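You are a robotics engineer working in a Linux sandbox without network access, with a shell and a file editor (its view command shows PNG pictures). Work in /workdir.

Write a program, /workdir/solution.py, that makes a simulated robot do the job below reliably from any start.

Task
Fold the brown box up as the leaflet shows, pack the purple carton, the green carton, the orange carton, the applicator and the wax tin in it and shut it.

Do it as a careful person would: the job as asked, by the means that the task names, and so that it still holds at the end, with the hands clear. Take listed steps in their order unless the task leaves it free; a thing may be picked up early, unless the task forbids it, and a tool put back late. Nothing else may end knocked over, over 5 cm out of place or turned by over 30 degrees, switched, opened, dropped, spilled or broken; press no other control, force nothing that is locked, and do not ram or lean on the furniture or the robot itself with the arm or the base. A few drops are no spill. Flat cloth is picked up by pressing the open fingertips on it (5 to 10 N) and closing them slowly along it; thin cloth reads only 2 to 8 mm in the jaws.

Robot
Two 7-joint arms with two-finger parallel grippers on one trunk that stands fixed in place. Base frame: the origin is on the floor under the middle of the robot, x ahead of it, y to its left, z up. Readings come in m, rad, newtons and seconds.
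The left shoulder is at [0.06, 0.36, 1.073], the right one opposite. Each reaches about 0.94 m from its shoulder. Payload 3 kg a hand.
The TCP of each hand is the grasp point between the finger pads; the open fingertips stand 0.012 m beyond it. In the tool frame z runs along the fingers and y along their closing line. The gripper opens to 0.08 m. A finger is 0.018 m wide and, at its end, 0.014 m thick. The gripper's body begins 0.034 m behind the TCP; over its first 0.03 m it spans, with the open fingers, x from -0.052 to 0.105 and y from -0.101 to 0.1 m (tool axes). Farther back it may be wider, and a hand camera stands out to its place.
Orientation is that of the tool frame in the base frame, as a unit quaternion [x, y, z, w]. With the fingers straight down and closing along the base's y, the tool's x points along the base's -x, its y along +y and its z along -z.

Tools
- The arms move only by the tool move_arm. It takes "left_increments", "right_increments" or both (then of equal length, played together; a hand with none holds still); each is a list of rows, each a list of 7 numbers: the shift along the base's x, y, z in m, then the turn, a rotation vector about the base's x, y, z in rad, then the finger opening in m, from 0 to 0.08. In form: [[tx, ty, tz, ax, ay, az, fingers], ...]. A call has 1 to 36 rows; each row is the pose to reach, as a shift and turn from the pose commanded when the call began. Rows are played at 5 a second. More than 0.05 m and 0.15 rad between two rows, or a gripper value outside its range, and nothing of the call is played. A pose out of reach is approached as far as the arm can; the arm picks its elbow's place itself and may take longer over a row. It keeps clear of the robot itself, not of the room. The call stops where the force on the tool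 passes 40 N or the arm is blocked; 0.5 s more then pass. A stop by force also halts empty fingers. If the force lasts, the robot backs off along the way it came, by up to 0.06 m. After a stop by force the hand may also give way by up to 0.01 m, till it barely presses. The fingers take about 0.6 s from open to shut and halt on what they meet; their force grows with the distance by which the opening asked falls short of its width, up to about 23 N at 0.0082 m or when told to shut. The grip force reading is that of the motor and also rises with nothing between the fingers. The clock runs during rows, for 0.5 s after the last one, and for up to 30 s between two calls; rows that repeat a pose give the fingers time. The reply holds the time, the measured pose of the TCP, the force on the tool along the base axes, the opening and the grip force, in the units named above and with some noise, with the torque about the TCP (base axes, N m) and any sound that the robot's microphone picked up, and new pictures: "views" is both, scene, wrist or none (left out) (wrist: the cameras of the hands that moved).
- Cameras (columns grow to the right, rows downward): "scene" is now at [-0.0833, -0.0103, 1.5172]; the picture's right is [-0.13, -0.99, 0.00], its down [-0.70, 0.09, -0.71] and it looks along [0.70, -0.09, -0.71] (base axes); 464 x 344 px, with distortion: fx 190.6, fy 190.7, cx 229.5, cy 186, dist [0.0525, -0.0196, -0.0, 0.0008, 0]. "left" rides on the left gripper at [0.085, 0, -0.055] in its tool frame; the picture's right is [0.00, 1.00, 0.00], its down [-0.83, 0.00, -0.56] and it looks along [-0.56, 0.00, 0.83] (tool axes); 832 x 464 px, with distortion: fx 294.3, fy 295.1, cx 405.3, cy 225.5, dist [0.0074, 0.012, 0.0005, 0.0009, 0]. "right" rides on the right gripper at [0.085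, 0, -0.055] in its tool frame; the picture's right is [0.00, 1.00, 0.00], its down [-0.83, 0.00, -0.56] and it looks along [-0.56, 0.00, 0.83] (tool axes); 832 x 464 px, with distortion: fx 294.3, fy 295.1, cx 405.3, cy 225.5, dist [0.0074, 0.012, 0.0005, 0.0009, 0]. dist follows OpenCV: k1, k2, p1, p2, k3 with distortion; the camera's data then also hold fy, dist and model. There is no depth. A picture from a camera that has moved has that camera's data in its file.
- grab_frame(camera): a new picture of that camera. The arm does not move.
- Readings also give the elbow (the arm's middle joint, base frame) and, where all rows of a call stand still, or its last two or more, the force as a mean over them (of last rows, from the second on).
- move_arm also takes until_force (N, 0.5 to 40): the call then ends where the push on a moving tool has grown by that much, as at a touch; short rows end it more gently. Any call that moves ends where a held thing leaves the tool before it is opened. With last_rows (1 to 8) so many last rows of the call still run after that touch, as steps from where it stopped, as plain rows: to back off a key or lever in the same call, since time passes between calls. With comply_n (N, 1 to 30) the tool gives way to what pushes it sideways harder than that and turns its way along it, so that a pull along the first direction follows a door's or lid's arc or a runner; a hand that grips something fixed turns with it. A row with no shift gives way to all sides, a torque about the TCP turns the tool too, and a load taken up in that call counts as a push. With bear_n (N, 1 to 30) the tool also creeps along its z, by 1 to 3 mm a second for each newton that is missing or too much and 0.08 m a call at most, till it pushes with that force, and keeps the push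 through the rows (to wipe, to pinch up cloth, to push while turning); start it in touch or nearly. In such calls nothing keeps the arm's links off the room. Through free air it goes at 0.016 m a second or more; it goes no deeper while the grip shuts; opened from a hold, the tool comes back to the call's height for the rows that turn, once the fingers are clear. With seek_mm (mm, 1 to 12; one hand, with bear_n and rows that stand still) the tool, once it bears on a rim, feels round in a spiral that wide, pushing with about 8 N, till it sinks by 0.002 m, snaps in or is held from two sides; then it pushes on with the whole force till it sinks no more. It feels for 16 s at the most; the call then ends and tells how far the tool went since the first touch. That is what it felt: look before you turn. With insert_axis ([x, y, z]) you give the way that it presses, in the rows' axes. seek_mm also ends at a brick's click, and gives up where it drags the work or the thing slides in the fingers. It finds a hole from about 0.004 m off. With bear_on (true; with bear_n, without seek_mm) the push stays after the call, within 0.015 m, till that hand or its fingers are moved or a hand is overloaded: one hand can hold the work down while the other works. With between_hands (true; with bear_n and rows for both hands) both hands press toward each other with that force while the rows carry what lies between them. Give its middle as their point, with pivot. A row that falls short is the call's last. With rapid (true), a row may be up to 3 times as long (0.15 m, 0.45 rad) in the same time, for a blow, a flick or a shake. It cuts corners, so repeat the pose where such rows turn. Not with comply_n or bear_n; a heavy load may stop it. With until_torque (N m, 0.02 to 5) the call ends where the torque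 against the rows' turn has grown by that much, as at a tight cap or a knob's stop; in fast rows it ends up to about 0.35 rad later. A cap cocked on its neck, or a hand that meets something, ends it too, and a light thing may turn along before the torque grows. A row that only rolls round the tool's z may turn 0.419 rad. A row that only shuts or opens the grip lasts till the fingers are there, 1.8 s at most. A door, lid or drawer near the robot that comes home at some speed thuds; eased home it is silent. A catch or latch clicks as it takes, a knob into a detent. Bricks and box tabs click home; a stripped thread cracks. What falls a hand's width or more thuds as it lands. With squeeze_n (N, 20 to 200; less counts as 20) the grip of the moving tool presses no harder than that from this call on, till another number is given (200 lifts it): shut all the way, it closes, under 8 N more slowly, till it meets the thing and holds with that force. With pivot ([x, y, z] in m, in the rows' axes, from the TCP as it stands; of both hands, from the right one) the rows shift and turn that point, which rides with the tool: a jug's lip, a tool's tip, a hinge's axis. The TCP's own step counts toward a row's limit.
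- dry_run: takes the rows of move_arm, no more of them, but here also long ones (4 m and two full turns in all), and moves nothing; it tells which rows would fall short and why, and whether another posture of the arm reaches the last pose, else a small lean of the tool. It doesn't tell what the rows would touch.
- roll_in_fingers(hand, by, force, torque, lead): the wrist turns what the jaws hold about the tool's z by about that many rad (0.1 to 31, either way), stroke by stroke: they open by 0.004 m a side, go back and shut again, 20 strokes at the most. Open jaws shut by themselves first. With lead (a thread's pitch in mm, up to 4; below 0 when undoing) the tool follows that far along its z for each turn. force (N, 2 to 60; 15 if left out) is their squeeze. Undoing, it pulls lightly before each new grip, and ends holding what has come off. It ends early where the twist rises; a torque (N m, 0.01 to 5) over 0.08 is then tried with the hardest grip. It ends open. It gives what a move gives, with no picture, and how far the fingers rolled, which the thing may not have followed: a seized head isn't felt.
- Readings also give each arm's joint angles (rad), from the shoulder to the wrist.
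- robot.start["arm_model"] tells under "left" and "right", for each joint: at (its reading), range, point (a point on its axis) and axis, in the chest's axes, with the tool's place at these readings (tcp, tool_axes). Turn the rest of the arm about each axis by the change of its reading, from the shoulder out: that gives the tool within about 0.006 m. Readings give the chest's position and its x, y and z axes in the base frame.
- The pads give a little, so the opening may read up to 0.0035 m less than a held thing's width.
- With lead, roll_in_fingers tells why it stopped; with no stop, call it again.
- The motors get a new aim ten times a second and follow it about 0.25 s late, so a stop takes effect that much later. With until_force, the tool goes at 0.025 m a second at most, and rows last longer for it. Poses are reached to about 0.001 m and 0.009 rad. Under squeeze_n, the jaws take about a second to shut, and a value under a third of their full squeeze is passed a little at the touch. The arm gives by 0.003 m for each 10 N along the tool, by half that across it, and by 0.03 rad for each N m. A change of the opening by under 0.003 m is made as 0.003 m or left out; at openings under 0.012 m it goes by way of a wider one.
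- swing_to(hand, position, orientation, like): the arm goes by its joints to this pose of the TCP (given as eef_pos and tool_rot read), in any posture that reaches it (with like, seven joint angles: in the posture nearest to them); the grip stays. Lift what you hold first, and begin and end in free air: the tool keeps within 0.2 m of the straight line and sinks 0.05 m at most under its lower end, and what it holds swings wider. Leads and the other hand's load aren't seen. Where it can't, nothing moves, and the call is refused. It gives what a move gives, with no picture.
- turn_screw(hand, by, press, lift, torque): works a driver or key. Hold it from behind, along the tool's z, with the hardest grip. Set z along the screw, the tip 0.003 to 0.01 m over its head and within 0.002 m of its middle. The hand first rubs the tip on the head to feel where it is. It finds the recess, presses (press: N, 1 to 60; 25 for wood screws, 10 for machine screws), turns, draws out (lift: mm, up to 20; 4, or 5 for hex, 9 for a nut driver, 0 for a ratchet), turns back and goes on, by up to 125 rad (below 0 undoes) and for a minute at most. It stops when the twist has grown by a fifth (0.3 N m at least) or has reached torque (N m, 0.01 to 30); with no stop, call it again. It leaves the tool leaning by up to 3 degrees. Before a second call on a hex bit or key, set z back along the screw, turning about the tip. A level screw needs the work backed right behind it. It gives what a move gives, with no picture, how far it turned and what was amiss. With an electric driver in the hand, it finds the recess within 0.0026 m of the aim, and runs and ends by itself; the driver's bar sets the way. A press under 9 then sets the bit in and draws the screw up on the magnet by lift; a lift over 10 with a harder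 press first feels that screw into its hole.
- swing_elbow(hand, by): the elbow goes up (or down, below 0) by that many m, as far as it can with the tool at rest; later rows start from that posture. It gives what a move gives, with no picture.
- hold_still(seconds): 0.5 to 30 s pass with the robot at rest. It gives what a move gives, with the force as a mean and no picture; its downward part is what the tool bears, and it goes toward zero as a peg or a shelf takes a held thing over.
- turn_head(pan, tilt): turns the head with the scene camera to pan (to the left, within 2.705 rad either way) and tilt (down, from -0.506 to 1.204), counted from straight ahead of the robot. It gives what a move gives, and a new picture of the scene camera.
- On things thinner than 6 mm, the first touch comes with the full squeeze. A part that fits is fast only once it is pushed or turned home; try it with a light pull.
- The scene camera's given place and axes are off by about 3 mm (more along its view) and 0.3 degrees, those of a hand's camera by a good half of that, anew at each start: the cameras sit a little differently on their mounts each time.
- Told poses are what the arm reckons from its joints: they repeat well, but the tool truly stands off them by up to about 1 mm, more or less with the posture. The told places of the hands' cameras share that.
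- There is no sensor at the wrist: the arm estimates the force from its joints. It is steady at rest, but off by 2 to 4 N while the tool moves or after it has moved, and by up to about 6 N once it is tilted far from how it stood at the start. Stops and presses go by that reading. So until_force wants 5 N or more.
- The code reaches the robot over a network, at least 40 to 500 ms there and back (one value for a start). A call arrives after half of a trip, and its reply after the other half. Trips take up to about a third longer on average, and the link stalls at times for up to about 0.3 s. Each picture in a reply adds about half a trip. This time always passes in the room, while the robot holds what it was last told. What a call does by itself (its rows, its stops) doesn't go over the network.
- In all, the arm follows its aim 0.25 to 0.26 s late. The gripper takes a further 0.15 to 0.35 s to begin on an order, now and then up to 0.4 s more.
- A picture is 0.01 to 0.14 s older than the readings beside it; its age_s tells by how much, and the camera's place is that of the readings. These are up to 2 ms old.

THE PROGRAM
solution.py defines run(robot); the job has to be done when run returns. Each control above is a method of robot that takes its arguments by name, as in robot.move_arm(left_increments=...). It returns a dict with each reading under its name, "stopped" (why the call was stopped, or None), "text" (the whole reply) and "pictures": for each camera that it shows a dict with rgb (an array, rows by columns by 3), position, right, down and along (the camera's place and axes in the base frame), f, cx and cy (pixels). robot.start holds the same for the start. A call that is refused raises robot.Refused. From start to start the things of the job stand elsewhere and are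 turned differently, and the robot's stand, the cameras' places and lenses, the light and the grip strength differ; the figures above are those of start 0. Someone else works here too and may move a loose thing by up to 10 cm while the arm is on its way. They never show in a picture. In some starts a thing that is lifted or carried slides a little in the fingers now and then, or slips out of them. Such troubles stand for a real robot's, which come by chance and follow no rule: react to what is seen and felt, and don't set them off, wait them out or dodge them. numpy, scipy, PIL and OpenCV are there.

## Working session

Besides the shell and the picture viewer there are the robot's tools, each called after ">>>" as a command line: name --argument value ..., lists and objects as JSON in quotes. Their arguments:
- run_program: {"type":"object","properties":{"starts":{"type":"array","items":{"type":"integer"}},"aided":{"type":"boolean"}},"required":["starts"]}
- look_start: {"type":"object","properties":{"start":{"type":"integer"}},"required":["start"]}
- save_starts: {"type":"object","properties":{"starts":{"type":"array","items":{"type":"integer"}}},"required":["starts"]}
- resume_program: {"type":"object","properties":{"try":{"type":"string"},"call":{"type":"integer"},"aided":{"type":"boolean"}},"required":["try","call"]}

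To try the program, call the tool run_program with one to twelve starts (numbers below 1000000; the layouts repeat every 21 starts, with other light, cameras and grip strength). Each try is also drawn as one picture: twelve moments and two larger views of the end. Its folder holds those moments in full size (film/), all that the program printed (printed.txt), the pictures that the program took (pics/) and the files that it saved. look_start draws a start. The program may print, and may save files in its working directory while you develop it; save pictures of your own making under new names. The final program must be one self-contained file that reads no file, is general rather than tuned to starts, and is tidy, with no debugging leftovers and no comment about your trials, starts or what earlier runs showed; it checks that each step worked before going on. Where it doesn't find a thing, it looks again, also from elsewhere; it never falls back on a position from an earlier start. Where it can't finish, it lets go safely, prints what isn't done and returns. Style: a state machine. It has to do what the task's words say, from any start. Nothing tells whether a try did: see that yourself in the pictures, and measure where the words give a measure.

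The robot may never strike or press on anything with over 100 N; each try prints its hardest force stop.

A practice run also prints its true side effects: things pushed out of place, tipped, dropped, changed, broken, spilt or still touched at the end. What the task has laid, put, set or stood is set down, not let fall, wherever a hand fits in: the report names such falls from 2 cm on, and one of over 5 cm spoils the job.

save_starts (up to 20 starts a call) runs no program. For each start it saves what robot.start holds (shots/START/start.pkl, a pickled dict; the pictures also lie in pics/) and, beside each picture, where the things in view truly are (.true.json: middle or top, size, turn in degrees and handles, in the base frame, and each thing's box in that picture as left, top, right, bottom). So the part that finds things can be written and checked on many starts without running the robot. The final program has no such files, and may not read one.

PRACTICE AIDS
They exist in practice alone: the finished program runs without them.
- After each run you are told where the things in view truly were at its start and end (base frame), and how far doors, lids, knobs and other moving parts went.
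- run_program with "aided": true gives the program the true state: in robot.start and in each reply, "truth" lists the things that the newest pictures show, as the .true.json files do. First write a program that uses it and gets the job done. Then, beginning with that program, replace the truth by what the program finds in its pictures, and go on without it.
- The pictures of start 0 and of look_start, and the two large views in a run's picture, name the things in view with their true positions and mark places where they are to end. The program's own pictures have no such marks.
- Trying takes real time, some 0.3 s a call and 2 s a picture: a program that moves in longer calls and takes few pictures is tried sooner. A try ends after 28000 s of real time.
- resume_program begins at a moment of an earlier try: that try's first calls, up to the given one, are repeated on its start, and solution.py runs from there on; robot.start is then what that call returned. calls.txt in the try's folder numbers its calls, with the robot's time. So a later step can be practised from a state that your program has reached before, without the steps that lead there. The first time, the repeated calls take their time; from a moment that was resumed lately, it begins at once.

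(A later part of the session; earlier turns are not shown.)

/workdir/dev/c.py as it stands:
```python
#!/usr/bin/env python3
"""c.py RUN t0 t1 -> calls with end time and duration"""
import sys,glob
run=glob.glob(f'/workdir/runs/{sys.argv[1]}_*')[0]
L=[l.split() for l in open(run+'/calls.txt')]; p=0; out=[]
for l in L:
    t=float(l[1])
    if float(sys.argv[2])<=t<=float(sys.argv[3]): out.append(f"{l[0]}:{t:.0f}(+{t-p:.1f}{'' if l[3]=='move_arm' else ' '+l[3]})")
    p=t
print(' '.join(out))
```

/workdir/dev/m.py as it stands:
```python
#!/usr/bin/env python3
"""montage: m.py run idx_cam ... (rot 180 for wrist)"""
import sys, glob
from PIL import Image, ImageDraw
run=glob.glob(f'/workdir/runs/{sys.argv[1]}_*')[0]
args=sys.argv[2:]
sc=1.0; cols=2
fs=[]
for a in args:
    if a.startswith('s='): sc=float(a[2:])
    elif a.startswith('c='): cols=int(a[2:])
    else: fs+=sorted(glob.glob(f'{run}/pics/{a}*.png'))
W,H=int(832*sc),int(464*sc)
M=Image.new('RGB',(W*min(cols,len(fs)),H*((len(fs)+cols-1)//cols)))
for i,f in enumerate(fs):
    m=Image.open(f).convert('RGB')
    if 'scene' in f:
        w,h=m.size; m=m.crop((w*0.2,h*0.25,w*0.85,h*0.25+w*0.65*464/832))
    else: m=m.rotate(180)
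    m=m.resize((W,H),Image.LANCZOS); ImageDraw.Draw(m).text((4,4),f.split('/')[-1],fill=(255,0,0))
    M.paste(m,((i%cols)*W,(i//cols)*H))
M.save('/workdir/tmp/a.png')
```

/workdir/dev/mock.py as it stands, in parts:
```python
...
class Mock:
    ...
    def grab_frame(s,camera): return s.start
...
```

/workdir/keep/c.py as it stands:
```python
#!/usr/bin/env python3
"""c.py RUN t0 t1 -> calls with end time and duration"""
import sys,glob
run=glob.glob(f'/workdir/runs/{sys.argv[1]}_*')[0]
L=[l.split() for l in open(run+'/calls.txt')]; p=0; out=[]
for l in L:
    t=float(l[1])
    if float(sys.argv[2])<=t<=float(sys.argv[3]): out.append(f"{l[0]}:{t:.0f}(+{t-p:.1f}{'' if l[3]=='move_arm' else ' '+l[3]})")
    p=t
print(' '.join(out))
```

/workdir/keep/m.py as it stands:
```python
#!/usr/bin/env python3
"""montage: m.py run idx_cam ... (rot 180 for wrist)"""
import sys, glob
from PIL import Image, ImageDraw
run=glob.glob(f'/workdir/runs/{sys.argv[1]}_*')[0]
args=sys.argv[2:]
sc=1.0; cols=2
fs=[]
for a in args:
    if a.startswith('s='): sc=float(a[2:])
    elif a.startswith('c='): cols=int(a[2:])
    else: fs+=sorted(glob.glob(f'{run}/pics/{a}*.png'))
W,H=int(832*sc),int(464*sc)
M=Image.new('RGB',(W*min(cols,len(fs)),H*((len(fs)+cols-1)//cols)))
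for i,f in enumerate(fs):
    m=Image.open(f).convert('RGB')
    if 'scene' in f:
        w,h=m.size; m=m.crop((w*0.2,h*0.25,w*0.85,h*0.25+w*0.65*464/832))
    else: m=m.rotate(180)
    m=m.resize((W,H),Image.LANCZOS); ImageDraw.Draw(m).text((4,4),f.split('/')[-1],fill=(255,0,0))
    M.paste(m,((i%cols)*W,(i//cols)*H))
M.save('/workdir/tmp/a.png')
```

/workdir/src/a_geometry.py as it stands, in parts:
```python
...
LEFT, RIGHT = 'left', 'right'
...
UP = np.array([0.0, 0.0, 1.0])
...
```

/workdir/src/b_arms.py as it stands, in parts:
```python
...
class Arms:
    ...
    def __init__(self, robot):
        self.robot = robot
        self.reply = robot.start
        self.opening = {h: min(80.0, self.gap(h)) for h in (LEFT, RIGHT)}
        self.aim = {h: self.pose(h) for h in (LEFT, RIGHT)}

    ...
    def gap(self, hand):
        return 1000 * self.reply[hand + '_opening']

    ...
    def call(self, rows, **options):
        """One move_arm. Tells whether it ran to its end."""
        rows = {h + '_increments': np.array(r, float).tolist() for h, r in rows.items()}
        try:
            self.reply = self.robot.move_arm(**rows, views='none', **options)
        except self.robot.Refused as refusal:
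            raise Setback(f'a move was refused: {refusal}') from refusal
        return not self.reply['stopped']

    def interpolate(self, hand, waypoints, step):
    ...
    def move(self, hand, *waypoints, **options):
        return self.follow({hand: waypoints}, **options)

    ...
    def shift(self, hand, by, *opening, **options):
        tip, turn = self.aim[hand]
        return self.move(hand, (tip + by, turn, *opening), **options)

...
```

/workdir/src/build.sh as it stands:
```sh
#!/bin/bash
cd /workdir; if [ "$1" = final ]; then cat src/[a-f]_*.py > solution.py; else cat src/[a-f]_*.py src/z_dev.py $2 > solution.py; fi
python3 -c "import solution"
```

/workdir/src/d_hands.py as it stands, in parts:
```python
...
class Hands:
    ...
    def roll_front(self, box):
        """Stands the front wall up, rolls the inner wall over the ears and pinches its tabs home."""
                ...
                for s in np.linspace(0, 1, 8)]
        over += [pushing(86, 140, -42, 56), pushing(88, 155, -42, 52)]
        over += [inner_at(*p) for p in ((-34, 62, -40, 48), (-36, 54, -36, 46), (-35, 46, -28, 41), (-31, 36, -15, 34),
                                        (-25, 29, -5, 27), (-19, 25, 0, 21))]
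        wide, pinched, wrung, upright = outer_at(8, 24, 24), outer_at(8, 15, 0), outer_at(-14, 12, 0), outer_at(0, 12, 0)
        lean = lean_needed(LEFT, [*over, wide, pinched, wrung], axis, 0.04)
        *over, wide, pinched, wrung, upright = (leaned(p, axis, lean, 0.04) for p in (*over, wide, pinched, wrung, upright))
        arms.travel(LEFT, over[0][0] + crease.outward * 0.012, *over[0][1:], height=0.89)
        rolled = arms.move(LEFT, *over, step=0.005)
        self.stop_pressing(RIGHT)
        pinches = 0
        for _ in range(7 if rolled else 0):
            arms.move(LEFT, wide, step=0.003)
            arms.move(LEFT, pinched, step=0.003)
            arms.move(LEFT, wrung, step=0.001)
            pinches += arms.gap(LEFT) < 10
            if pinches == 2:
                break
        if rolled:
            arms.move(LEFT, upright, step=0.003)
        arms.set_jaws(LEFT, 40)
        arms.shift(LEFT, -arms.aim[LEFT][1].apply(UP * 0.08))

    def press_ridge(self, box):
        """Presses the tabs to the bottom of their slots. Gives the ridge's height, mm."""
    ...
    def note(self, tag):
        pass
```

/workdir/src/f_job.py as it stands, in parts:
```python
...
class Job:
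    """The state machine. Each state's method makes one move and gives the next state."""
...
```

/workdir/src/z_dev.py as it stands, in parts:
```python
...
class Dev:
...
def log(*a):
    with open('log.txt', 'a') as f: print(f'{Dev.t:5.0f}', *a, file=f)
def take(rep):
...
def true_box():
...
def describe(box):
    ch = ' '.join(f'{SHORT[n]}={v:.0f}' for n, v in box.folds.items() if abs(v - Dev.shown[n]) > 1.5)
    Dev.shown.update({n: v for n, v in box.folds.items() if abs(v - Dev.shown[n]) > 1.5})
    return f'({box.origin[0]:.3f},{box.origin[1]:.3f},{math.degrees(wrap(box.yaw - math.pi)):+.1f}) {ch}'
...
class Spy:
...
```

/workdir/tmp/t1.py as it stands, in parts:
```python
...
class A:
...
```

```bash
cd /workdir; grep -v "^  File\|^    [a-z]\|level\|end roll" runs/071_start0/log.txt | cut -c1-170
```

```text
    2    box (0.702,-0.223,-4.1) 
   36    box (0.702,-0.223,-4.1) 
   36 room edge 0.516 tray [0.584 0.02 ] [0.928 0.258] towel [ 0.588 -0.898] [ 0.798 -0.676]
   36 pry fold 0 w 53 call 17
   68    box (0.707,-0.223,-4.5) RS=6
   68 bend 66 fold 6 w 53 call 30
   97    box (0.712,-0.223,-4.8) RS=25
  110 push_side left near side 147 call 45
  146    box (0.713,-0.223,-5.4) RS=83 RFE=-4 RBE=-4
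  146 carry call 55
  165    box (0.626,-0.190,+0.1) 
  165 pry fold 0 w 53 call 65
  198    box (0.619,-0.190,+1.2) LS=4
  198 bend 66 fold 4 w 53 call 80
  228    box (0.611,-0.191,+1.5) LS=27
  243 push_side right far side 147 call 96
  284    box (0.611,-0.191,+1.3) LS=82
  284 carry call 107
  302    box (0.626,-0.190,+0.2) 
  316 sweep_ear right near back ear 105 call 122
  354    box (0.626,-0.189,+0.3) RBE=54
  369 sweep_ear right far back ear 105 call 138
  406    box (0.625,-0.189,+0.3) LS=80 LBE=60
  421 sweep_ear right far front ear 138 call 154
  458    box (0.625,-0.189,+0.5) LFE=82
  468 sweep_ear left near front ear 138 call 169
  500    box (0.625,-0.189,+0.5) RS=81 RFE=80
  500 pry fold 0 w 58.5 call 179
  533    box (0.624,-0.195,+0.8) WT=7
  533 bend 130 fold 6 w 58.5 call 193
  562    box (0.624,-0.198,+1.0) WT=20
  562 bend 130 fold 19 w 58.5 call 204
  588    box (0.623,-0.202,+1.4) WT=30
  588 bend 130 fold 30 w 58.5 call 215
  614    box (0.623,-0.233,+1.4) WT=69
  614 carry call 225
  634    box (0.627,-0.190,+0.1) 
  643 pull_front call 238
  671    box (0.627,-0.189,+0.5) FW=32 WT=54 RS=83 RBE=48 LS=82 LBE=49
  679 roll_front call 252
  692    STOP stopped in row 36 (left hand): the held thing left the tool; the commanded 
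  694    STOP stopped in row 4 (left hand): the held thing left the tool; the commanded p
  718    SOUND heard: click, click
  736    box (0.627,-0.189,+0.6) FW=90 WT=82 IW=97 RS=89 RFE=90 RBE=43 LS=89 LFE=90
  736 press_ridge call 280
  745    -> 55.3002399889605
  753    box (0.627,-0.189,+0.7) WT=89 IW=90
  753 pry fold 1 w 45 call 287
  766    STOP stopped in row 1 (right hand): the force on the tool passed its limit at 40
  778    box (0.627,-0.183,+0.6) 
  778 pry fold 0 w 45 call 299
  812    box (0.628,-0.177,+0.4) FL=7
  812 bend 140 fold 7 w 45 call 315
  841    box (0.626,-0.171,+0.3) FL=34
  841 bend 140 fold 34 w 45 call 326
  851    STOP stopped in row 9 (right hand): the force on the tool passed its limit at 40
  863    box (0.626,-0.147,+0.5) 
  863 carry call 336
  882    box (0.626,-0.190,+0.2) 
  882 bend 140 fold 35 w 45 call 346
  906    box (0.626,-0.167,-0.2) FL=73
  906 carry call 356
  924    box (0.626,-0.190,-0.1) 
  924 overfold 178 fold 73 w 45 call 366
  949    box (0.625,-0.224,-0.3) FL=97
  949 carry call 376
  968    box (0.626,-0.191,-0.1) 
  968 bend 95 fold 0 w 45 call 386
  995    box (0.638,-0.184,+5.0) RW=49
  995 pry fold 0 w 45 call 398
 1033    box (0.635,-0.185,+4.4) LW=4
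 1033 pry fold 4 w 45 call 414
 1066    box (0.629,-0.184,+3.9) LW=18
 1066 bend 95 fold 18 w 45 call 429
 1089    box (0.620,-0.183,+1.4) 
 1089 bend 95 fold 19 w 45 call 439
 1113    box (0.611,-0.180,-0.4) LW=21
 1113 bend 95 fold 21 w 45 call 450
 1138    box (0.596,-0.175,-3.2) LW=32
 1138 carry call 461
 1157    box (0.626,-0.191,-0.3) 
 1157 bend 95 fold 32 w 45 call 471
 1181    box (0.615,-0.185,-5.2) LW=57
 1181 carry call 482
 1199    box (0.626,-0.190,-0.2) 
 1212 tuck_ear near back ear call 497
 1228 tuck_ear far back ear call 501
 1256    box (0.627,-0.190,-0.1) RBE=87 LBE=85
 1269 lift_lid call 516
 1300    box (0.628,-0.189,+0.2) BW=16
 1312 raise_back call 533
 1337    box (0.629,-0.189,+0.3) BW=30
 1346    box (0.629,-0.188,+0.3) 
 1364    moved purple carton [0.873, 0.088, 0.757] -> [0.873, 0.094, 0.757] 66.0 0
 1366    moved purple carton [0.873, 0.094, 0.757] -> [0.877, 0.091, 0.757] 29.0 0
 1366    moved green carton [0.812, 0.114, 0.753] -> [0.816, 0.111, 0.753] 68.0 0
 1366    moved orange carton [0.753, 0.137, 0.754] -> [0.758, 0.135, 0.754] 67.0 0
 1366    moved applicator [0.699, 0.16, 0.755] -> [0.703, 0.158, 0.755] 67.0 0
 1366    moved wax tin [0.639, 0.184, 0.754] -> [0.644, 0.184, 0.754] 67.0 0
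 1366    moved blue goods tray [0.757, 0.136, 0.744] -> [0.762, 0.133, 0.744] 67.0 0
 1368    moved purple carton [0.877, 0.091, 0.757] -> [0.862, 0.082, 0.781] 29.0 0
 1368    picked purple carton left 35 gap 27.8
 1374    moved purple carton [0.862, 0.082, 0.781] -> [0.703, 0.021, 0.82] -170.0 50
 1378    moved purple carton [0.703, 0.021, 0.82] -> [0.609, -0.021, 0.818] -89.0 0
 1380    moved purple carton [0.609, -0.021, 0.818] -> [0.608, -0.021, 0.758] -89.0 0
 1382    moved purple carton [0.608, -0.021, 0.758] -> [0.609, -0.021, 0.753] -89.0 0
 1382    put gap 27.8 F [ 0.  1. -0.]
 1401    box (0.629,-0.188,+0.3) 
 1425    moved purple carton [0.609, -0.021, 0.753] -> [0.609, -0.021, 0.782] -89.0 0
 1425    picked purple carton right 0 gap 27.5
 1427    moved purple carton [0.609, -0.021, 0.782] -> [0.681, -0.157, 0.821] -90.0 0
 1429    moved purple carton [0.681, -0.157, 0.82] -> [0.681, -0.157, 0.762] -90.0 0
 1431    moved purple carton [0.681, -0.157, 0.762] -> [0.681, -0.157, 0.756] -90.0 0
 1431    put gap 27.5 F [-0.  1.  3.]
 1441    box (0.629,-0.188,+0.3) 
 1460    moved green carton [0.816, 0.111, 0.753] -> [0.814, 0.112, 0.782] 68.0 0
 1460    picked green carton left 0 gap 39.7
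 1463    moved green carton [0.814, 0.112, 0.782] -> [0.608, -0.02, 0.814] 89.0 3
 1465    moved green carton [0.608, -0.02, 0.814] -> [0.608, -0.02, 0.756] 90.0 3
 1466    moved green carton [0.608, -0.02, 0.756] -> [0.608, -0.02, 0.75] 90.0 3
 1466    put gap 39.7 F [ 2. -1.  1.]
 1481    box (0.629,-0.188,+0.4) 
 1504    moved green carton [0.608, -0.02, 0.749] -> [0.607, -0.02, 0.779] 90.0 0
 1504    picked green carton right 0 gap 39.4
 1507    moved green carton [0.607, -0.02, 0.779] -> [0.581, -0.227, 0.817] 90.0 1
 1509    moved green carton [0.581, -0.227, 0.817] -> [0.582, -0.227, 0.758] 90.0 1
 1510    moved green carton [0.582, -0.227, 0.758] -> [0.582, -0.227, 0.752] 90.0 0
 1510    put gap 39.4 F [-1.  0.  6.]
 1520    box (0.629,-0.188,+0.4) 
 1539    moved orange carton [0.759, 0.135, 0.754] -> [0.758, 0.135, 0.783] 67.0 0
 1539    picked orange carton left 0 gap 24.8
 1542    moved orange carton [0.758, 0.135, 0.783] -> [0.609, -0.019, 0.815] 90.0 0
 1544    moved orange carton [0.609, -0.019, 0.815] -> [0.609, -0.019, 0.756] 90.0 0
 1545    moved orange carton [0.609, -0.019, 0.756] -> [0.609, -0.019, 0.75] 90.0 0
 1545    put gap 24.8 F [ 2. -1.  0.]
 1559    box (0.629,-0.188,+0.4) 
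 1582    moved orange carton [0.609, -0.019, 0.75] -> [0.609, -0.018, 0.78] 90.0 0
 1582    picked orange carton right 0 gap 24.8
 1585    moved orange carton [0.609, -0.018, 0.78] -> [0.631, -0.16, 0.818] 90.0 0
 1587    moved orange carton [0.631, -0.16, 0.818] -> [0.631, -0.159, 0.759] 90.0 0
 1588    moved orange carton [0.631, -0.159, 0.759] -> [0.631, -0.159, 0.753] 90.0 0
 1588    put gap 24.8 F [-0.  1.  4.]
 1597    box (0.629,-0.188,+0.3) 
 1617    moved applicator [0.704, 0.158, 0.755] -> [0.703, 0.158, 0.785] 67.0 0
 1617    picked applicator left 0 gap 22.1
 1619    moved applicator [0.703, 0.158, 0.785] -> [0.609, -0.018, 0.815] 90.0 0
 1621    moved applicator [0.609, -0.018, 0.815] -> [0.609, -0.018, 0.756] 90.0 0
 1623    moved applicator [0.609, -0.018, 0.756] -> [0.609, -0.018, 0.751] 90.0 0
 1623    put gap 22.1 F [ 1. -0.  3.]
 1637    box (0.629,-0.188,+0.4) 
 1660    moved applicator [0.609, -0.018, 0.751] -> [0.609, -0.018, 0.781] 89.0 2
 1660    picked applicator right 0 gap 22.1
 1663    moved applicator [0.609, -0.018, 0.781] -> [0.579, -0.151, 0.82] 90.0 2
 1665    moved applicator [0.578, -0.151, 0.82] -> [0.579, -0.151, 0.76] 90.0 2
 1666    moved applicator [0.579, -0.151, 0.76] -> [0.579, -0.151, 0.755] 90.0 2
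 1666    put gap 22.1 F [-0.  0.  3.]
 1675    box (0.629,-0.188,+0.3) 
 1694    moved wax tin [0.644, 0.184, 0.754] -> [0.644, 0.184, 0.784] 66.0 0
 1694    picked wax tin left 0 gap 43.7
 1697    moved wax tin [0.644, 0.184, 0.784] -> [0.609, -0.018, 0.815] 66.0 1
 1699    moved wax tin [0.608, -0.019, 0.815] -> [0.609, -0.018, 0.756] 66.0 1
 1700    moved wax tin [0.609, -0.018, 0.756] -> [0.609, -0.019, 0.75] 66.0 1
 1700    put gap 43.7 F [ 2. -0.  2.]
 1715    box (0.629,-0.188,+0.4) 
 1725    moved wax tin [0.609, -0.019, 0.75] -> [0.609, -0.02, 0.78] 66.0 0
 1725    picked wax tin right 0 gap 44.3
 1728    moved wax tin [0.609, -0.02, 0.78] -> [0.67, -0.23, 0.818] 81.0 0
 1729    moved wax tin [0.67, -0.23, 0.818] -> [0.669, -0.23, 0.76] 81.0 0
 1731    moved wax tin [0.669, -0.23, 0.76] -> [0.669, -0.23, 0.753] 81.0 0
 1731    put gap 44.3 F [0. 1. 3.]
 1740    box (0.629,-0.188,+0.4) 
 1749    box (0.629,-0.189,+0.4) 
 1749 shut_lid call 728
 1776    ready (0.629,-0.118,+0.5) LID=37 RBE=90 LBE=90 0 [0. 1. 4.] [ 1. -1.  1.]
 1779    moved purple carton [0.681, -0.156, 0.756] -> [0.679, -0.146, 0.756] -86.0 0
 1779    moved green carton [0.583, -0.227, 0.752] -> [0.584, -0.223, 0.752] 94.0 0
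 1779    moved orange carton [0.631, -0.158, 0.753] -> [0.629, -0.152, 0.753] 94.0 0
 1779    moved applicator [0.579, -0.151, 0.754] -> [0.576, -0.147, 0.754] 93.0 0
 1779    moved wax tin [0.67, -0.229, 0.753] -> [0.672, -0.221, 0.753] 85.0 0
 1779    squeezed (0.625,-0.123,+3.7) LID=34 RW=98 LW=94 0 [7. 0. 3.] [-4. -1. -0.]
 1783    moved green carton [0.584, -0.223, 0.752] -> [0.587, -0.227, 0.752] 95.0 0
 1783    moved applicator [0.576, -0.147, 0.754] -> [0.578, -0.151, 0.754] 94.0 0
 1783    moved wax tin [0.672, -0.221, 0.753] -> [0.675, -0.223, 0.753] 86.0 0
 1783    down (0.627,-0.139,+5.2) LID=64 RW=99 0 [ 5.  0. 10.] [-2.  1. -0.]
 1785    moved purple carton [0.68, -0.148, 0.756] -> [0.685, -0.148, 0.756] -85.0 0
 1785    moved green carton [0.587, -0.227, 0.752] -> [0.592, -0.228, 0.752] 95.0 0
 1785    moved orange carton [0.631, -0.154, 0.753] -> [0.635, -0.155, 0.753] 95.0 0
 1785    moved applicator [0.578, -0.151, 0.754] -> [0.582, -0.152, 0.754] 95.0 0
 1785    moved wax tin [0.675, -0.223, 0.753] -> [0.68, -0.223, 0.753] 86.0 0
 1785    let go (0.631,-0.139,+5.3) RW=88 LW=87 0 [0. 1. 2.] [ 2.  1. -1.]
 1791    home (0.632,-0.151,+5.4) LID=89 0 [-1.  2.  6.] [ 2.  1. -1.]
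 1810    box (0.636,-0.186,+5.4) BW=90
```

```bash
cd /workdir; grep -v "^  File\|^    [a-z]\|level\|end roll" runs/071_start5/log.txt | cut -c1-170
```

```text
    2    box (0.728,-0.324,-9.7) 
   33    box (0.728,-0.324,-9.7) 
   33 room edge 0.522 tray [ 0.578 -0.078] [0.92  0.128] towel [ 0.59  -0.882] [ 0.802 -0.674]
   33 pry fold 0 w 53 call 17
   63    box (0.735,-0.326,-10.2) RS=7
   63 bend 66 fold 7 w 53 call 30
   89    box (0.740,-0.327,-10.6) RS=14
   89 bend 66 fold 14 w 53 call 40
  112    box (0.749,-0.329,-11.2) RS=34
  124 push_side left near side 147 call 56
  158    box (0.750,-0.330,-11.9) RS=83 RFE=-4 RBE=-4
  158 carry call 66
  176    box (0.633,-0.308,+0.2) 
  176 pry fold 0 w 53 call 76
  205    box (0.624,-0.308,+1.0) LS=5
  205 bend 66 fold 5 w 53 call 90
  228    box (0.616,-0.308,+1.8) LS=11
  228 bend 66 fold 11 w 53 call 101
  252    box (0.610,-0.309,+2.2) LS=29
  265 push_side left near side 147 call 117
  299    box (0.611,-0.309,+2.2) RS=85 RFE=-8 RBE=-8
  314 push_side right far side 147 call 132
  352    box (0.609,-0.309,+2.1) LS=82
  352 carry call 143
  369    box (0.632,-0.308,+0.3) 
  384 sweep_ear right near back ear 105 call 158
  422    box (0.632,-0.308,+0.5) RS=83 RBE=56
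  435 sweep_ear right far back ear 105 call 174
  471    box (0.631,-0.308,+0.5) LS=80 LBE=61
  485 sweep_ear right far front ear 138 call 190
  521    box (0.632,-0.309,+0.7) LFE=81
  530 sweep_ear left near front ear 138 call 205
  563    box (0.631,-0.309,+0.5) RS=81 RFE=78
  563 pry fold -0 w 58.5 call 215
  591    box (0.630,-0.314,+0.6) WT=7
  591 bend 130 fold 5 w 58.5 call 228
  619    box (0.629,-0.318,+1.0) 
  619 bend 130 fold 7 w 58.5 call 239
  642    box (0.628,-0.322,+1.1) WT=8
  642 bend 130 fold 8 w 58.5 call 249
  664    box (0.627,-0.325,+1.3) 
  664 bend 130 fold 7 w 58.5 call 259
  690    box (0.626,-0.332,+1.4) WT=18
  690 carry call 269
  707    box (0.633,-0.308,-0.0) 
  707 bend 130 fold 18 w 58.5 call 279
  729    box (0.632,-0.314,+0.2) WT=27
  729 bend 130 fold 27 w 58.5 call 289
  756    box (0.631,-0.342,+0.3) WT=68
  756 carry call 300
  773    box (0.632,-0.278,+0.3) 
  781 pull_front call 313
  807    box (0.633,-0.277,+0.4) FW=31 WT=53 RS=86 RBE=48 LS=82 LBE=51
  815 roll_front call 327
  830    STOP stopped in row 3 (left hand): the held thing left the tool; the commanded p
  860    box (0.633,-0.276,+0.6) FW=90 WT=70 IW=108 RS=88 RFE=90 RBE=45 LS=88 LFE=90
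  860 press_ridge call 349
  868    -> 54.80059996340225
  876    box (0.633,-0.276,+0.5) 
  876 carry call 356
  894    box (0.632,-0.208,-0.0) 
  894 pry fold 0 w 45 call 366
  921    box (0.632,-0.201,-0.3) FL=10
  921 bend 140 fold 10 w 45 call 379
  942    box (0.632,-0.196,-0.3) FL=33
  942 bend 140 fold 33 w 45 call 389
  951    STOP stopped in row 8 (right hand): the force on the tool passed its limit at 40
  963    box (0.630,-0.178,+0.1) 
  963 carry call 399
  980    box (0.633,-0.207,+0.5) IW=106
  980 bend 140 fold 33 w 45 call 409
  989    STOP stopped in row 7 (right hand): the force on the tool passed its limit at 40
 1001    box (0.631,-0.187,+0.8) 
 1001 carry call 420
 1017    box (0.632,-0.209,+0.0) 
 1017 bend 140 fold 33 w 45 call 430
 1041    box (0.633,-0.199,-0.3) FL=74
 1041 overfold 178 fold 74 w 45 call 441
 1064    box (0.630,-0.222,-0.2) FL=94
 1064 bend 95 fold 1 w 45 call 451
 1077    STOP stopped in row 18 (right hand): the force on the tool passed its limit at 4
 1087    box (0.645,-0.217,+3.8) RW=28
 1087 bend 95 fold 28 w 45 call 461
 1108    box (0.655,-0.211,+8.6) RW=49
 1108 carry call 471
 1126    box (0.633,-0.207,+0.2) WT=74 IW=98
 1126 pry fold 0 w 45 call 481
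 1152    box (0.627,-0.206,-0.8) 
 1152 pry fold 0 w 45 call 494
 1182    box (0.623,-0.205,-1.3) RS=86 LS=86 LW=12
 1182 bend 95 fold 12 w 45 call 509
 1205    box (0.618,-0.205,-2.0) LW=39
 1205 bend 95 fold 39 w 45 call 520
 1226    box (0.608,-0.201,-5.8) LW=53
 1226 carry call 531
 1244    box (0.632,-0.294,+0.0) FW=52 WT=59 IW=56 RFE=84 LFE=84
 1256 tuck_ear near back ear call 546
 1271 tuck_ear far back ear call 550
 1298    box (0.633,-0.293,+0.3) RBE=87 LBE=83
 1310 lift_lid call 565
 1339    box (0.634,-0.292,+0.5) BW=14
 1351 raise_back call 582
 1375    box (0.635,-0.292,+0.8) BW=29
 1383    box (0.635,-0.291,+0.9) 
 1405    moved purple carton [0.627, -0.01, 0.757] -> [0.627, -0.01, 0.787] -76.0 0
 1405    picked purple carton right 0 gap 27.3
 1408    moved purple carton [0.627, -0.01, 0.787] -> [0.687, -0.26, 0.821] -89.0 0
 1409    moved purple carton [0.687, -0.26, 0.821] -> [0.687, -0.261, 0.762] -89.0 0
 1411    moved purple carton [0.687, -0.261, 0.762] -> [0.687, -0.26, 0.756] -89.0 0
 1411    put gap 27.3 F [1. 1. 3.]
 1419    box (0.635,-0.291,+0.9) 
 1442    moved green carton [0.69, 0.006, 0.753] -> [0.69, 0.005, 0.783] -76.0 0
 1442    picked green carton right 0 gap 39.3
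 1445    moved green carton [0.69, 0.005, 0.783] -> [0.588, -0.331, 0.817] -89.0 0
 1446    moved green carton [0.588, -0.331, 0.817] -> [0.588, -0.33, 0.758] -89.0 0
 1448    moved green carton [0.588, -0.33, 0.758] -> [0.589, -0.331, 0.752] -89.0 0
 1448    put gap 39.3 F [ 2. -2.  2.]
 1456    box (0.635,-0.291,+0.9) 
 1478    moved orange carton [0.752, 0.021, 0.754] -> [0.752, 0.021, 0.784] -76.0 0
 1478    picked orange carton right 0 gap 24.7
 1481    moved orange carton [0.752, 0.021, 0.784] -> [0.636, -0.263, 0.818] -89.0 0
 1483    moved orange carton [0.636, -0.263, 0.818] -> [0.637, -0.262, 0.759] -89.0 0
 1484    moved orange carton [0.637, -0.262, 0.759] -> [0.637, -0.262, 0.753] -89.0 0
 1484    put gap 24.7 F [ 0. -1.  4.]
 1493    box (0.635,-0.291,+0.9) 
 1510    moved applicator [0.809, 0.036, 0.756] -> [0.804, 0.035, 0.784] -76.0 6
 1510    picked applicator left 0 gap 21.3
 1513    moved applicator [0.804, 0.035, 0.784] -> [0.612, -0.122, 0.815] -89.0 3
 1514    moved applicator [0.612, -0.122, 0.815] -> [0.612, -0.122, 0.756] -89.0 2
 1516    moved applicator [0.612, -0.122, 0.756] -> [0.613, -0.122, 0.751] -89.0 2
 1516    put gap 21.6 F [-1.  0.  4.]
 1530    box (0.635,-0.291,+0.9) 
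 1552    moved applicator [0.613, -0.122, 0.751] -> [0.613, -0.122, 0.78] -89.0 1
 1552    picked applicator right 0 gap 21.8
 1554    moved applicator [0.613, -0.122, 0.78] -> [0.585, -0.257, 0.818] -89.0 1
 1555    moved applicator [0.585, -0.256, 0.818] -> [0.585, -0.256, 0.76] -89.0 1
 1557    moved applicator [0.585, -0.256, 0.76] -> [0.585, -0.257, 0.754] -89.0 1
 1557    put gap 21.6 F [ 2. -1.  5.]
 1566    box (0.635,-0.291,+0.9) 
 1586    moved wax tin [0.872, 0.051, 0.754] -> [0.861, 0.051, 0.754] -77.0 0
 1586    STOP stopped in row 3 (left hand): the held thing left the tool; the commanded p
 1586    picked wax tin left 30 gap 33.8
 1600    put gap 0.0 F [1. 1. 2.]
 1618    box (0.635,-0.291,+0.9) 
 1638    moved wax tin [0.861, 0.051, 0.754] -> [0.847, 0.052, 0.781] -77.0 0
 1638    picked wax tin left 25 gap 43.7
 1644    moved wax tin [0.847, 0.052, 0.781] -> [0.715, -0.048, 0.822] 74.0 42
 1649    moved wax tin [0.715, -0.048, 0.822] -> [0.613, -0.12, 0.814] -166.0 1
 1650    moved wax tin [0.613, -0.12, 0.814] -> [0.613, -0.12, 0.755] -166.0 1
 1652    moved wax tin [0.613, -0.12, 0.755] -> [0.613, -0.121, 0.75] -166.0 1
 1652    put gap 43.7 F [ 1. -0.  5.]
 1669    box (0.635,-0.291,+0.9) 
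 1678    moved wax tin [0.613, -0.121, 0.75] -> [0.612, -0.121, 0.78] -166.0 0
 1678    picked wax tin right 0 gap 44.2
 1680    moved wax tin [0.612, -0.121, 0.78] -> [0.676, -0.332, 0.818] -150.0 0
 1682    moved wax tin [0.676, -0.332, 0.818] -> [0.676, -0.331, 0.758] -150.0 0
 1684    moved wax tin [0.676, -0.331, 0.758] -> [0.676, -0.331, 0.753] -150.0 0
 1684    put gap 44.2 F [0. 1. 1.]
 1692    box (0.635,-0.291,+0.9) 
 1700    box (0.635,-0.292,+0.8) 
 1700 shut_lid call 745
 1706    moved purple carton [0.687, -0.26, 0.756] -> [0.69, -0.265, 0.756] -89.0 0
 1706    moved green carton [0.589, -0.331, 0.752] -> [0.593, -0.335, 0.752] -89.0 0
 1706    moved orange carton [0.637, -0.262, 0.753] -> [0.641, -0.267, 0.753] -89.0 0
 1706    moved applicator [0.585, -0.257, 0.754] -> [0.588, -0.261, 0.754] -89.0 0
 1706    moved wax tin [0.676, -0.331, 0.753] -> [0.68, -0.335, 0.753] -150.0 0
 1706    STOP stopped in row 3 (left hand): the force on the tool passed its limit at 46 
 1706    lost SETBACK the left hand did not arrive (stopped in row 3 (left hand): the force on the tool passed its limit at 46 N (the readings are from after the stop); t
 1726    box (0.640,-0.296,+0.5) WT=56 IW=60 BW=26
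 1734    box (0.640,-0.296,+0.7) 
 1734 shut_lid call 760
 1741    moved purple carton [0.692, -0.265, 0.756] -> [0.696, -0.27, 0.756] -89.0 0
 1741    moved green carton [0.593, -0.335, 0.752] -> [0.598, -0.341, 0.752] -89.0 0
 1741    moved orange carton [0.642, -0.267, 0.753] -> [0.646, -0.272, 0.753] -89.0 0
 1741    moved applicator [0.589, -0.261, 0.754] -> [0.594, -0.266, 0.754] -89.0 0
 1741    moved wax tin [0.681, -0.335, 0.753] -> [0.686, -0.341, 0.753] -150.0 0
 1741    STOP stopped in row 3 (left hand): the force on the tool passed its limit at 44 
 1741    lost SETBACK the left hand did not arrive (stopped in row 3 (left hand): the force on the tool passed its limit at 44 N (the readings are from after the stop); t
 1761    box (0.647,-0.302,+0.3) BW=24
 1769    box (0.647,-0.302,+0.4) 
 1769 shut_lid call 775
 1779    moved purple carton [0.7, -0.272, 0.756] -> [0.697, -0.27, 0.756] -89.0 0
 1779    moved green carton [0.602, -0.342, 0.752] -> [0.599, -0.34, 0.752] -89.0 0
 1779    moved orange carton [0.65, -0.274, 0.753] -> [0.647, -0.272, 0.753] -89.0 0
 1779    moved applicator [0.598, -0.267, 0.754] -> [0.595, -0.266, 0.754] -89.0 0
 1780    STOP stopped in row 1 (left hand): the force on the tool passed its limit at 40 
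 1793    moved purple carton [0.699, -0.271, 0.756] -> [0.709, -0.275, 0.756] -91.0 0
 1793    moved green carton [0.6, -0.341, 0.752] -> [0.608, -0.342, 0.752] -91.0 0
 1793    moved orange carton [0.649, -0.273, 0.753] -> [0.659, -0.275, 0.753] -91.0 0
 1793    moved applicator [0.596, -0.266, 0.754] -> [0.607, -0.268, 0.754] -91.0 0
 1793    moved wax tin [0.688, -0.341, 0.753] -> [0.696, -0.345, 0.753] -152.0 0
 1798    ready (0.657,-0.305,-1.4) WT=54 BW=0 0 [ 2. -0.  2.] [-1.  0.  0.]
 1801    squeezed (0.657,-0.305,-1.4)  0 [1. 0. 2.] [-2.  0.  1.]
 1804    down (0.657,-0.305,-1.4)  0 [2. 1. 3.] [-1. -1.  2.]
 1806    let go (0.657,-0.305,-1.4)  0 [-0.  1.  0.] [-0.  1.  1.]
 1812    home (0.657,-0.305,-1.4)  0 [ 2. -1.  2.] [1. 0. 2.]
 1830    box (0.657,-0.305,-1.3) 
```

```bash
cd /workdir; for s in 0 5; do ls -l --time-style=full-iso runs/071_start$s | cut -c24-90; ls runs/071_start$s/pics/*.png | wc -l; ls -l --time-style=full-iso runs/071_start$s/pics | sed -n '2p;$p' | cut -c24-90; done; cp -r src keep/src_071
```

```text
t   16393 1970-01-01 00:00:00.000000000 +0000 calls.txt
t    4096 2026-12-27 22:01:39.198040801 +0000 film
t 1531654 1970-01-01 00:00:00.000000000 +0000 film.png
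t   11928 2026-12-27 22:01:00.566039172 +0000 log.txt
t  335739 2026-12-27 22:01:00.566039172 +0000 looks.jsonl
t   12288 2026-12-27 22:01:00.552656586 +0000 pics
t       5 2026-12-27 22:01:02.265389761 +0000 printed.txt
t   64611 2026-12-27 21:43:29.797209158 +0000 solution.py
152
t    271 1970-01-01 00:00:00.000000000 +0000 000_left.json
t 469956 1970-01-01 00:00:00.000000000 +0000 818_right.png

t   17426 1970-01-01 00:00:00.000000000 +0000 calls.txt
t    4096 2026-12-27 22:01:44.330041018 +0000 film
t 1668193 1970-01-01 00:00:00.000000000 +0000 film.png
t   12304 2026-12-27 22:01:09.182039535 +0000 log.txt
t  348606 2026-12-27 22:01:09.182039535 +0000 looks.jsonl
t   12288 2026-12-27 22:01:09.168923189 +0000 pics
t       5 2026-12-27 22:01:10.542039593 +0000 printed.txt
t   64611 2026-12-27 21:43:28.397950917 +0000 solution.py
162
t    266 1970-01-01 00:00:00.000000000 +0000 000_left.json
t 451674 1970-01-01 00:00:00.000000000 +0000 867_right.png
```

View /workdir/runs/071_start0/film.png

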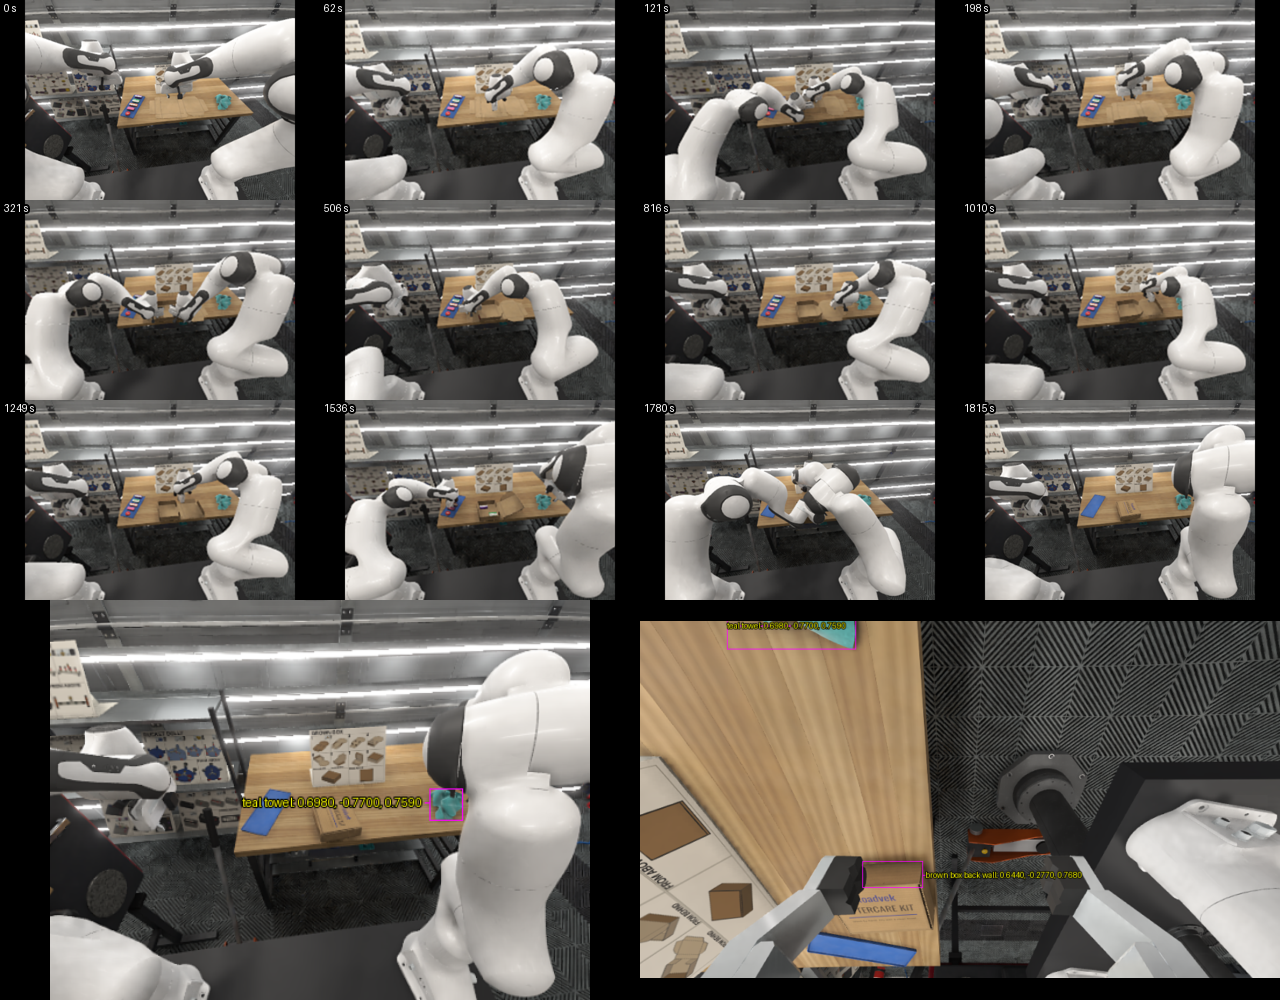

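```bash
cd /workdir; python3 dev/c.py 071_start5 805 880 2>/dev/null || (sed -i 's#runs/{sys.argv\[1\]}_\*#runs/{sys.argv[1]}*#' dev/c.py dev/m.py; python3 dev/c.py 071_start5 805 880); python3 dev/c.py 071_start0 675 737; grep -A1 "bend\|overfold" runs/071_start0/log.txt | grep -v "^--" | cut -c1-80 | paste - - | cut -c1-140 | tail -14
```

```text
323:807(+3.9) 324:808(+0.1 grab_frame) 325:812(+4.1) 326:814(+2.4) 327:815(+1.4) 328:820(+4.6) 329:828(+8.3) 330:830(+1.8) 331:831(+0.8) 332:832(+1.4) 333:834(+2.1) 334:836(+1.5) 335:838(+1.8) 336:839(+1.2) 337:840(+1.0) 338:842(+2.0) 339:843(+1.2) 340:845(+1.5) 341:846(+1.3) 342:847(+1.3) 343:848(+1.2) 344:850(+1.2) 345:854(+4.4) 346:856(+2.4) 347:856(+0.1 grab_frame) 348:860(+3.8) 349:860(+0.2 grab_frame) 350:862(+1.4) 351:867(+4.8) 352:868(+1.6) 353:872(+4.1) 354:872(+0.1 grab_frame) 355:876(+3.8) 356:876(+0.1 grab_frame)
250:675(+4.3) 251:678(+2.6) 252:679(+1.5) 253:684(+4.6) 254:692(+8.4) 255:694(+2.0) 256:695(+1.0) 257:697(+1.6) 258:699(+2.2) 259:700(+1.2) 260:702(+1.9) 261:704(+1.6) 262:706(+1.7) 263:707(+1.9) 264:709(+1.4) 265:710(+1.6) 266:712(+2.0) 267:714(+1.4) 268:715(+1.2) 269:716(+1.4) 270:718(+1.5) 271:719(+1.1) 272:720(+1.5) 273:722(+1.2) 274:723(+1.3) 275:724(+1.4) 276:729(+4.3) 277:732(+2.8) 278:732(+0.2 grab_frame) 279:736(+4.2) 280:736(+0.2 grab_frame)
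   68 bend 66 fold 6 w 53 call 30	   87    end roll 32.0 inset 38.4 gap 65.1 grip 0 F -4,19
  198 bend 66 fold 4 w 53 call 80	  217    end roll 32.0 inset 38.5 gap 67.5 grip 4 F -2,22
  533 bend 130 fold 6 w 58.5 call 193	  550    end roll 34.4 inset 32.7 gap 68.0 grip 3 F 1,24
  562 bend 130 fold 19 w 58.5 call 204	  576    end roll 33.3 inset 35.0 gap 63.7 grip 0 F -2,26
  588 bend 130 fold 30 w 58.5 call 215	  601    end roll 27.4 inset 35.3 gap 15.9 grip 0 F 5,22
  812 bend 140 fold 7 w 45 call 315	  829    end roll 32.3 inset 44.2 gap 60.5 grip 0 F 4,23
  841 bend 140 fold 34 w 45 call 326	  851    STOP stopped in row 9 (right hand): the force on the tool passed its li
  882 bend 140 fold 35 w 45 call 346	  893    end roll 24.4 inset 49.4 gap 26.5 grip 0 F 6,22
  924 overfold 178 fold 73 w 45 call 366	  937    end roll 3.9 inset 67.3 gap 24.0 grip 1 F -0,27
  968 bend 95 fold 0 w 45 call 386	  985    end roll 25.0 inset 46.4 gap 42.1 grip 0 F 2,17
 1066 bend 95 fold 18 w 45 call 429	 1079    end roll 31.2 inset 46.5 gap 52.9 grip 0 F -1,18
 1089 bend 95 fold 19 w 45 call 439	 1103    end roll 31.8 inset 45.5 gap 54.8 grip 0 F 2,18
 1113 bend 95 fold 21 w 45 call 450	 1128    end roll 31.8 inset 44.9 gap 51.6 grip 0 F 4,20
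 1157 bend 95 fold 32 w 45 call 471	 1171    end roll 26.2 inset 51.2 gap 43.5 grip 0 F 0,18
```

```bash
cd /workdir; python3 - <<'E'
p='src/d_hands.py'; s=open(p).read()
old=s[s.index("        pinches = 0\n"):s.index("        if rolled:\n")]
s=s.replace(old,'''        for _ in range(10 if rolled else 0):
            arms.move(LEFT, wide, step=0.003)
            self.note(f'wide {arms.gap(LEFT):.1f}')
            arms.move(LEFT, pinched, step=0.003)
            self.note(f'pinched {arms.gap(LEFT):.1f}')
            arms.move(LEFT, wrung, step=0.001)
            self.note(f'wrung {arms.gap(LEFT):.1f}')
            if arms.clicks > clicks:
                break
''')
s=s.replace("        rolled = arms.move(LEFT, *over, step=0.005)\n","        clicks, rolled = arms.clicks, arms.move(LEFT, *over, step=0.005)\n")
s=s.replace("        arms.shift(LEFT, -arms.aim[LEFT][1].apply(UP * 0.08))\n","        arms.shift(LEFT, -arms.aim[LEFT][1].apply(UP * 0.08))\n        return arms.clicks > clicks\n")
open(p,'w').write(s)
p='src/b_arms.py'; s=open(p).read()
s=s.replace("        self.reply = robot.start\n","        self.reply = robot.start\n        self.clicks = 0\n")
s=s.replace("        return not self.reply['stopped']\n","        self.clicks += self.reply['text'].count('click')\n        return not self.reply['stopped']\n")
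open(p,'w').write(s)
E
cat > tmp/x1.py <<'E'
def run(robot):
    take(robot.start); job = Dev.job = Job(Spy(robot)); H = job.hands; A = job.arms
    take(robot.grab_frame(camera='scene')); box = true_box(); log(describe(box)); log(list(robot.start), robot.start['text'])
    log(H.roll_front(box)); H.note('end'); log(list(A.reply))
E
src/build.sh dev tmp/x1.py
```

```text
(no output)
```

>>> resume_program --try "071_start5" --call 327 --aided true

```text
start 5: the program crashed; ended at 821 s after 2 calls; force stops 1, the hardest at 44 N; side effects: goods tray is still touched; care box right back ear is still touched; care box left back ear is still touched; picture: runs/072_start5/film.png
truly, at the start (base frame, m): brown box middle [0.728, -0.324, 0.741], turned 170.0 degrees; purple carton middle [0.627, -0.011, 0.757], turned -76.0 degrees; brown box inside top [0.728, -0.326, 0.743], turned 170.0 degrees; green carton middle [0.69, 0.005, 0.753], turned -76.0 degrees; orange carton middle [0.752, 0.021, 0.754], turned -76.0 degrees; applicator middle [0.809, 0.035, 0.755], turned -76.0 degrees; wax tin middle [0.872, 0.051, 0.754], turned -76.0 degrees; brown box right side middle [0.602, -0.302, 0.741], turned to 0.0 degrees (shut 90.0, open 0.0); blue goods tray middle [0.748, 0.02, 0.744], turned -76.0 degrees; brown box right front ear middle [0.622, -0.187, 0.741], turned to -0.0 degrees (shut 90.0, open 0.0); brown box right back ear middle [0.582, -0.418, 0.741], turned to 0.0 degrees (shut 90.0, open 0.0); brown box front wall middle [0.748, -0.207, 0.741], turned to -0.0 degrees (shut 90.0, open 0.0); brown box wall top middle [0.753, -0.178, 0.741], turned to -0.0 degrees (shut 90.0, open 0.0); brown box inner wall middle [0.758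, -0.149, 0.741], turned to -0.0 degrees (shut 90.0, open 0.0); brown box back wall middle [0.708, -0.44, 0.741], turned to -0.0 degrees (shut 90.0, open 0.0); brown box right lid wing middle [0.573, -0.536, 0.741], turned to 0.0 degrees (shut 90.0, open 0.0)
truly, at the end (base frame, m): brown box middle [0.634, -0.275, 0.744], turned -179.0 degrees; purple carton middle [0.631, -0.012, 0.757], turned -75.0 degrees; brown box inside top [0.634, -0.277, 0.745], turned -179.0 degrees; green carton middle [0.694, 0.004, 0.753], turned -75.0 degrees; orange carton middle [0.756, 0.02, 0.754], turned -75.0 degrees; applicator middle [0.813, 0.035, 0.755], turned -75.0 degrees; wax tin middle [0.876, 0.051, 0.754], turned -75.0 degrees; brown box back wall middle [0.635, -0.393, 0.741], turned to 1.3 degrees (shut 90.0, open 0.0); brown box right back ear middle [0.553, -0.386, 0.769], turned to 45.5 degrees (shut 90.0, open 0.0); brown box left back ear middle [0.718, -0.383, 0.769], turned to 45.8 degrees (shut 90.0, open 0.0); brown box inner wall middle [0.632, -0.128, 0.8], turned to -1.2 degrees (shut 90.0, open 0.0); brown box wall top middle [0.632, -0.135, 0.771], turned to 53.0 degrees (shut 90.0, open 0.0); brown box lid middle [0.637, -0.506, 0.741], turned to -0.0 degrees (shut 90.0, open 0.0); brown box front wall middle [0.632, -0.159, 0.757], turned to 23.5 degrees (shut 90.0, open 0.0); brown box right front ear middle [0.559, -0.183, 0.773], turned to 78.2 degrees (shut 90.0, open 0.0); brown box right side middle [0.531, -0.277, 0.77], turned to 87.4 degrees (shut 90.0, open 0.0)
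truly, parts that move: brown box right side turns from 90 (shut) to 0 (open) degrees: 0 at the start, 0 to 143.7 on the way, 87.4 at the end; brown box right front ear turns from 90 (shut) to 0 (open) degrees: -0 at the start, -20.9 to 134.2 on the way, 78.2 at the end; brown box right back ear turns from 90 (shut) to 0 (open) degrees: 0 at the start, -20.8 to 97.6 on the way, 45.5 at the end; brown box front wall turns from 90 (shut) to 0 (open) degrees: -0 at the start, -0.1 to 38.6 on the way, 23.5 at the end; brown box wall top turns from 90 (shut) to 0 (open) degrees: -0 at the start, -0.1 to 133.1 on the way, 53 at the end; brown box inner wall turns from 90 (shut) to 0 (open) degrees: -0 at the start, -2.5 to 13.9 on the way, -1.2 at the end; brown box back wall turns from 90 (shut) to 0 (open) degrees: -0 at the start, -0.4 to 2.1 on the way, 1.3 at the end; brown box right lid wing turns from 90 (shut) to 0 (open) degrees: 0 at the start, 0 to 0.2 on the way, 0.1 at the end
Traceback (most recent call last):
  File "solution.py", line 1377, in run
    log(H.roll_front(box)); H.note('end'); log(list(A.reply))
        ~~~~~~~~~~~~^^^^^
  File "solution.py", line 1321, in g
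    r = f(self, *a, **k)
  File "solution.py", line 833, in roll_front
    arms.travel(LEFT, over[0][0] + crease.outward * 0.012, *over[0][1:], height=0.89)
    ~~~~~~~~~~~^^^^^^^^^^^^^^^^^^^^^^^^^^^^^^^^^^^^^^^^^^^^^^^^^^^^^^^^^^^^^^^^^^^^^^
  File "solution.py", line 364, in travel
    self.must(hand, *self.route(hand, tip, turn, opening, height))
    ~~~~~~~~~^^^^^^^^^^^^^^^^^^^^^^^^^^^^^^^^^^^^^^^^^^^^^^^^^^^^^
  File "solution.py", line 336, in must
    raise Setback(f"the {hand} hand did not arrive ({self.reply['stopped'] or 'out of reach'})")
<run_path>.Setback: the left hand did not arrive (stopped in row 21 (left hand): the force on the tool passed its limit at 44 N (the readings are from after the stop); the commanded pose is now the measured one)
```

```bash
cd /workdir; cut -c1-400 runs/072_start5/log.txt
```

```text
  815 (0.634,-0.276,+0.6) BW=2 RS=87 RBE=47 LS=83 LBE=48
  815 ['stopped', 'text', 'time_s', 'left_eef_pos', 'left_tool_rot', 'left_force', 'left_mean force', 'left_ft_torque', 'left_opening', 'left_gripper_force', 'left_joint angles', 'left_elbow', 'right_eef_pos', 'right_tool_rot', 'right_force', 'right_mean force', 'right_still pressing with', 'right_ft_torque', 'right_opening', 'right_gripper_force', 'right_joint angles', 'right_elbow', "right joint
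left_eef_pos: [0.4797, 0.4004, 1.0118]
left_tool_rot: [0.708, 0.706, 0.002, -0.001]
left_force: [0.6, -2.1, 1.4]
left_mean force: [0.57, -2.1, 1.42]
left_ft_torque: [0.07, -0.02, -0.14]
left_opening: 0.0798
left_gripper_force: 0.0
left_joint angles: [0.094, -0.307, -0.187, 2.562, -0.08, 0.881, -1.606]
left_elbow: [0.043, 0.3769, 1.3988]
right_eef_pos: [0.635, -0.3953, 0.7595]
right_tool_rot: [0.709, -0.705, 0.004, -0.004]
right_force: [-1.3, -5.2, 16.6]
right_mean force: [-1.33, -5.14, 16.29]
right_still pressing with: 16
right_ft_torque: [0.27, 0.01, 0.03]
right_opening: 0.0299
right_gripper_force: 0.1
right_joint angles: [-1.011, 1.014, 0.948, 1.991, -1.196, 0.829, -0.922]
right_elbow: [0.273, -0.5729, 1.1989]
right joints allow a turn about the tool's z of: [4.363, -2.793]
chest position: [-0.0003, 0.0001, 1.0731]
chest axes: [[1.0, 0.0, 0.0004], [0.0, 1.0, -0.0001], [-0.0004, 0.0001, 1.0]]
head pan, tilt: [-0.202, 0.759]
  815 roll_front call 0
  820    moved purple carton [0.627, -0.011, 0.757] -> [0.631, -0.012, 0.757] -75.0 0
  820    moved green carton [0.69, 0.005, 0.753] -> [0.694, 0.004, 0.753] -75.0 0
  820    moved orange carton [0.752, 0.021, 0.754] -> [0.756, 0.02, 0.754] -75.0 0
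  820    moved applicator [0.809, 0.035, 0.755] -> [0.813, 0.035, 0.755] -75.0 0
  820    moved wax tin [0.872, 0.051, 0.754] -> [0.876, 0.051, 0.754] -75.0 0
  820    STOP stopped in row 21 (left hand): the force on the tool passed its limit at 44
```

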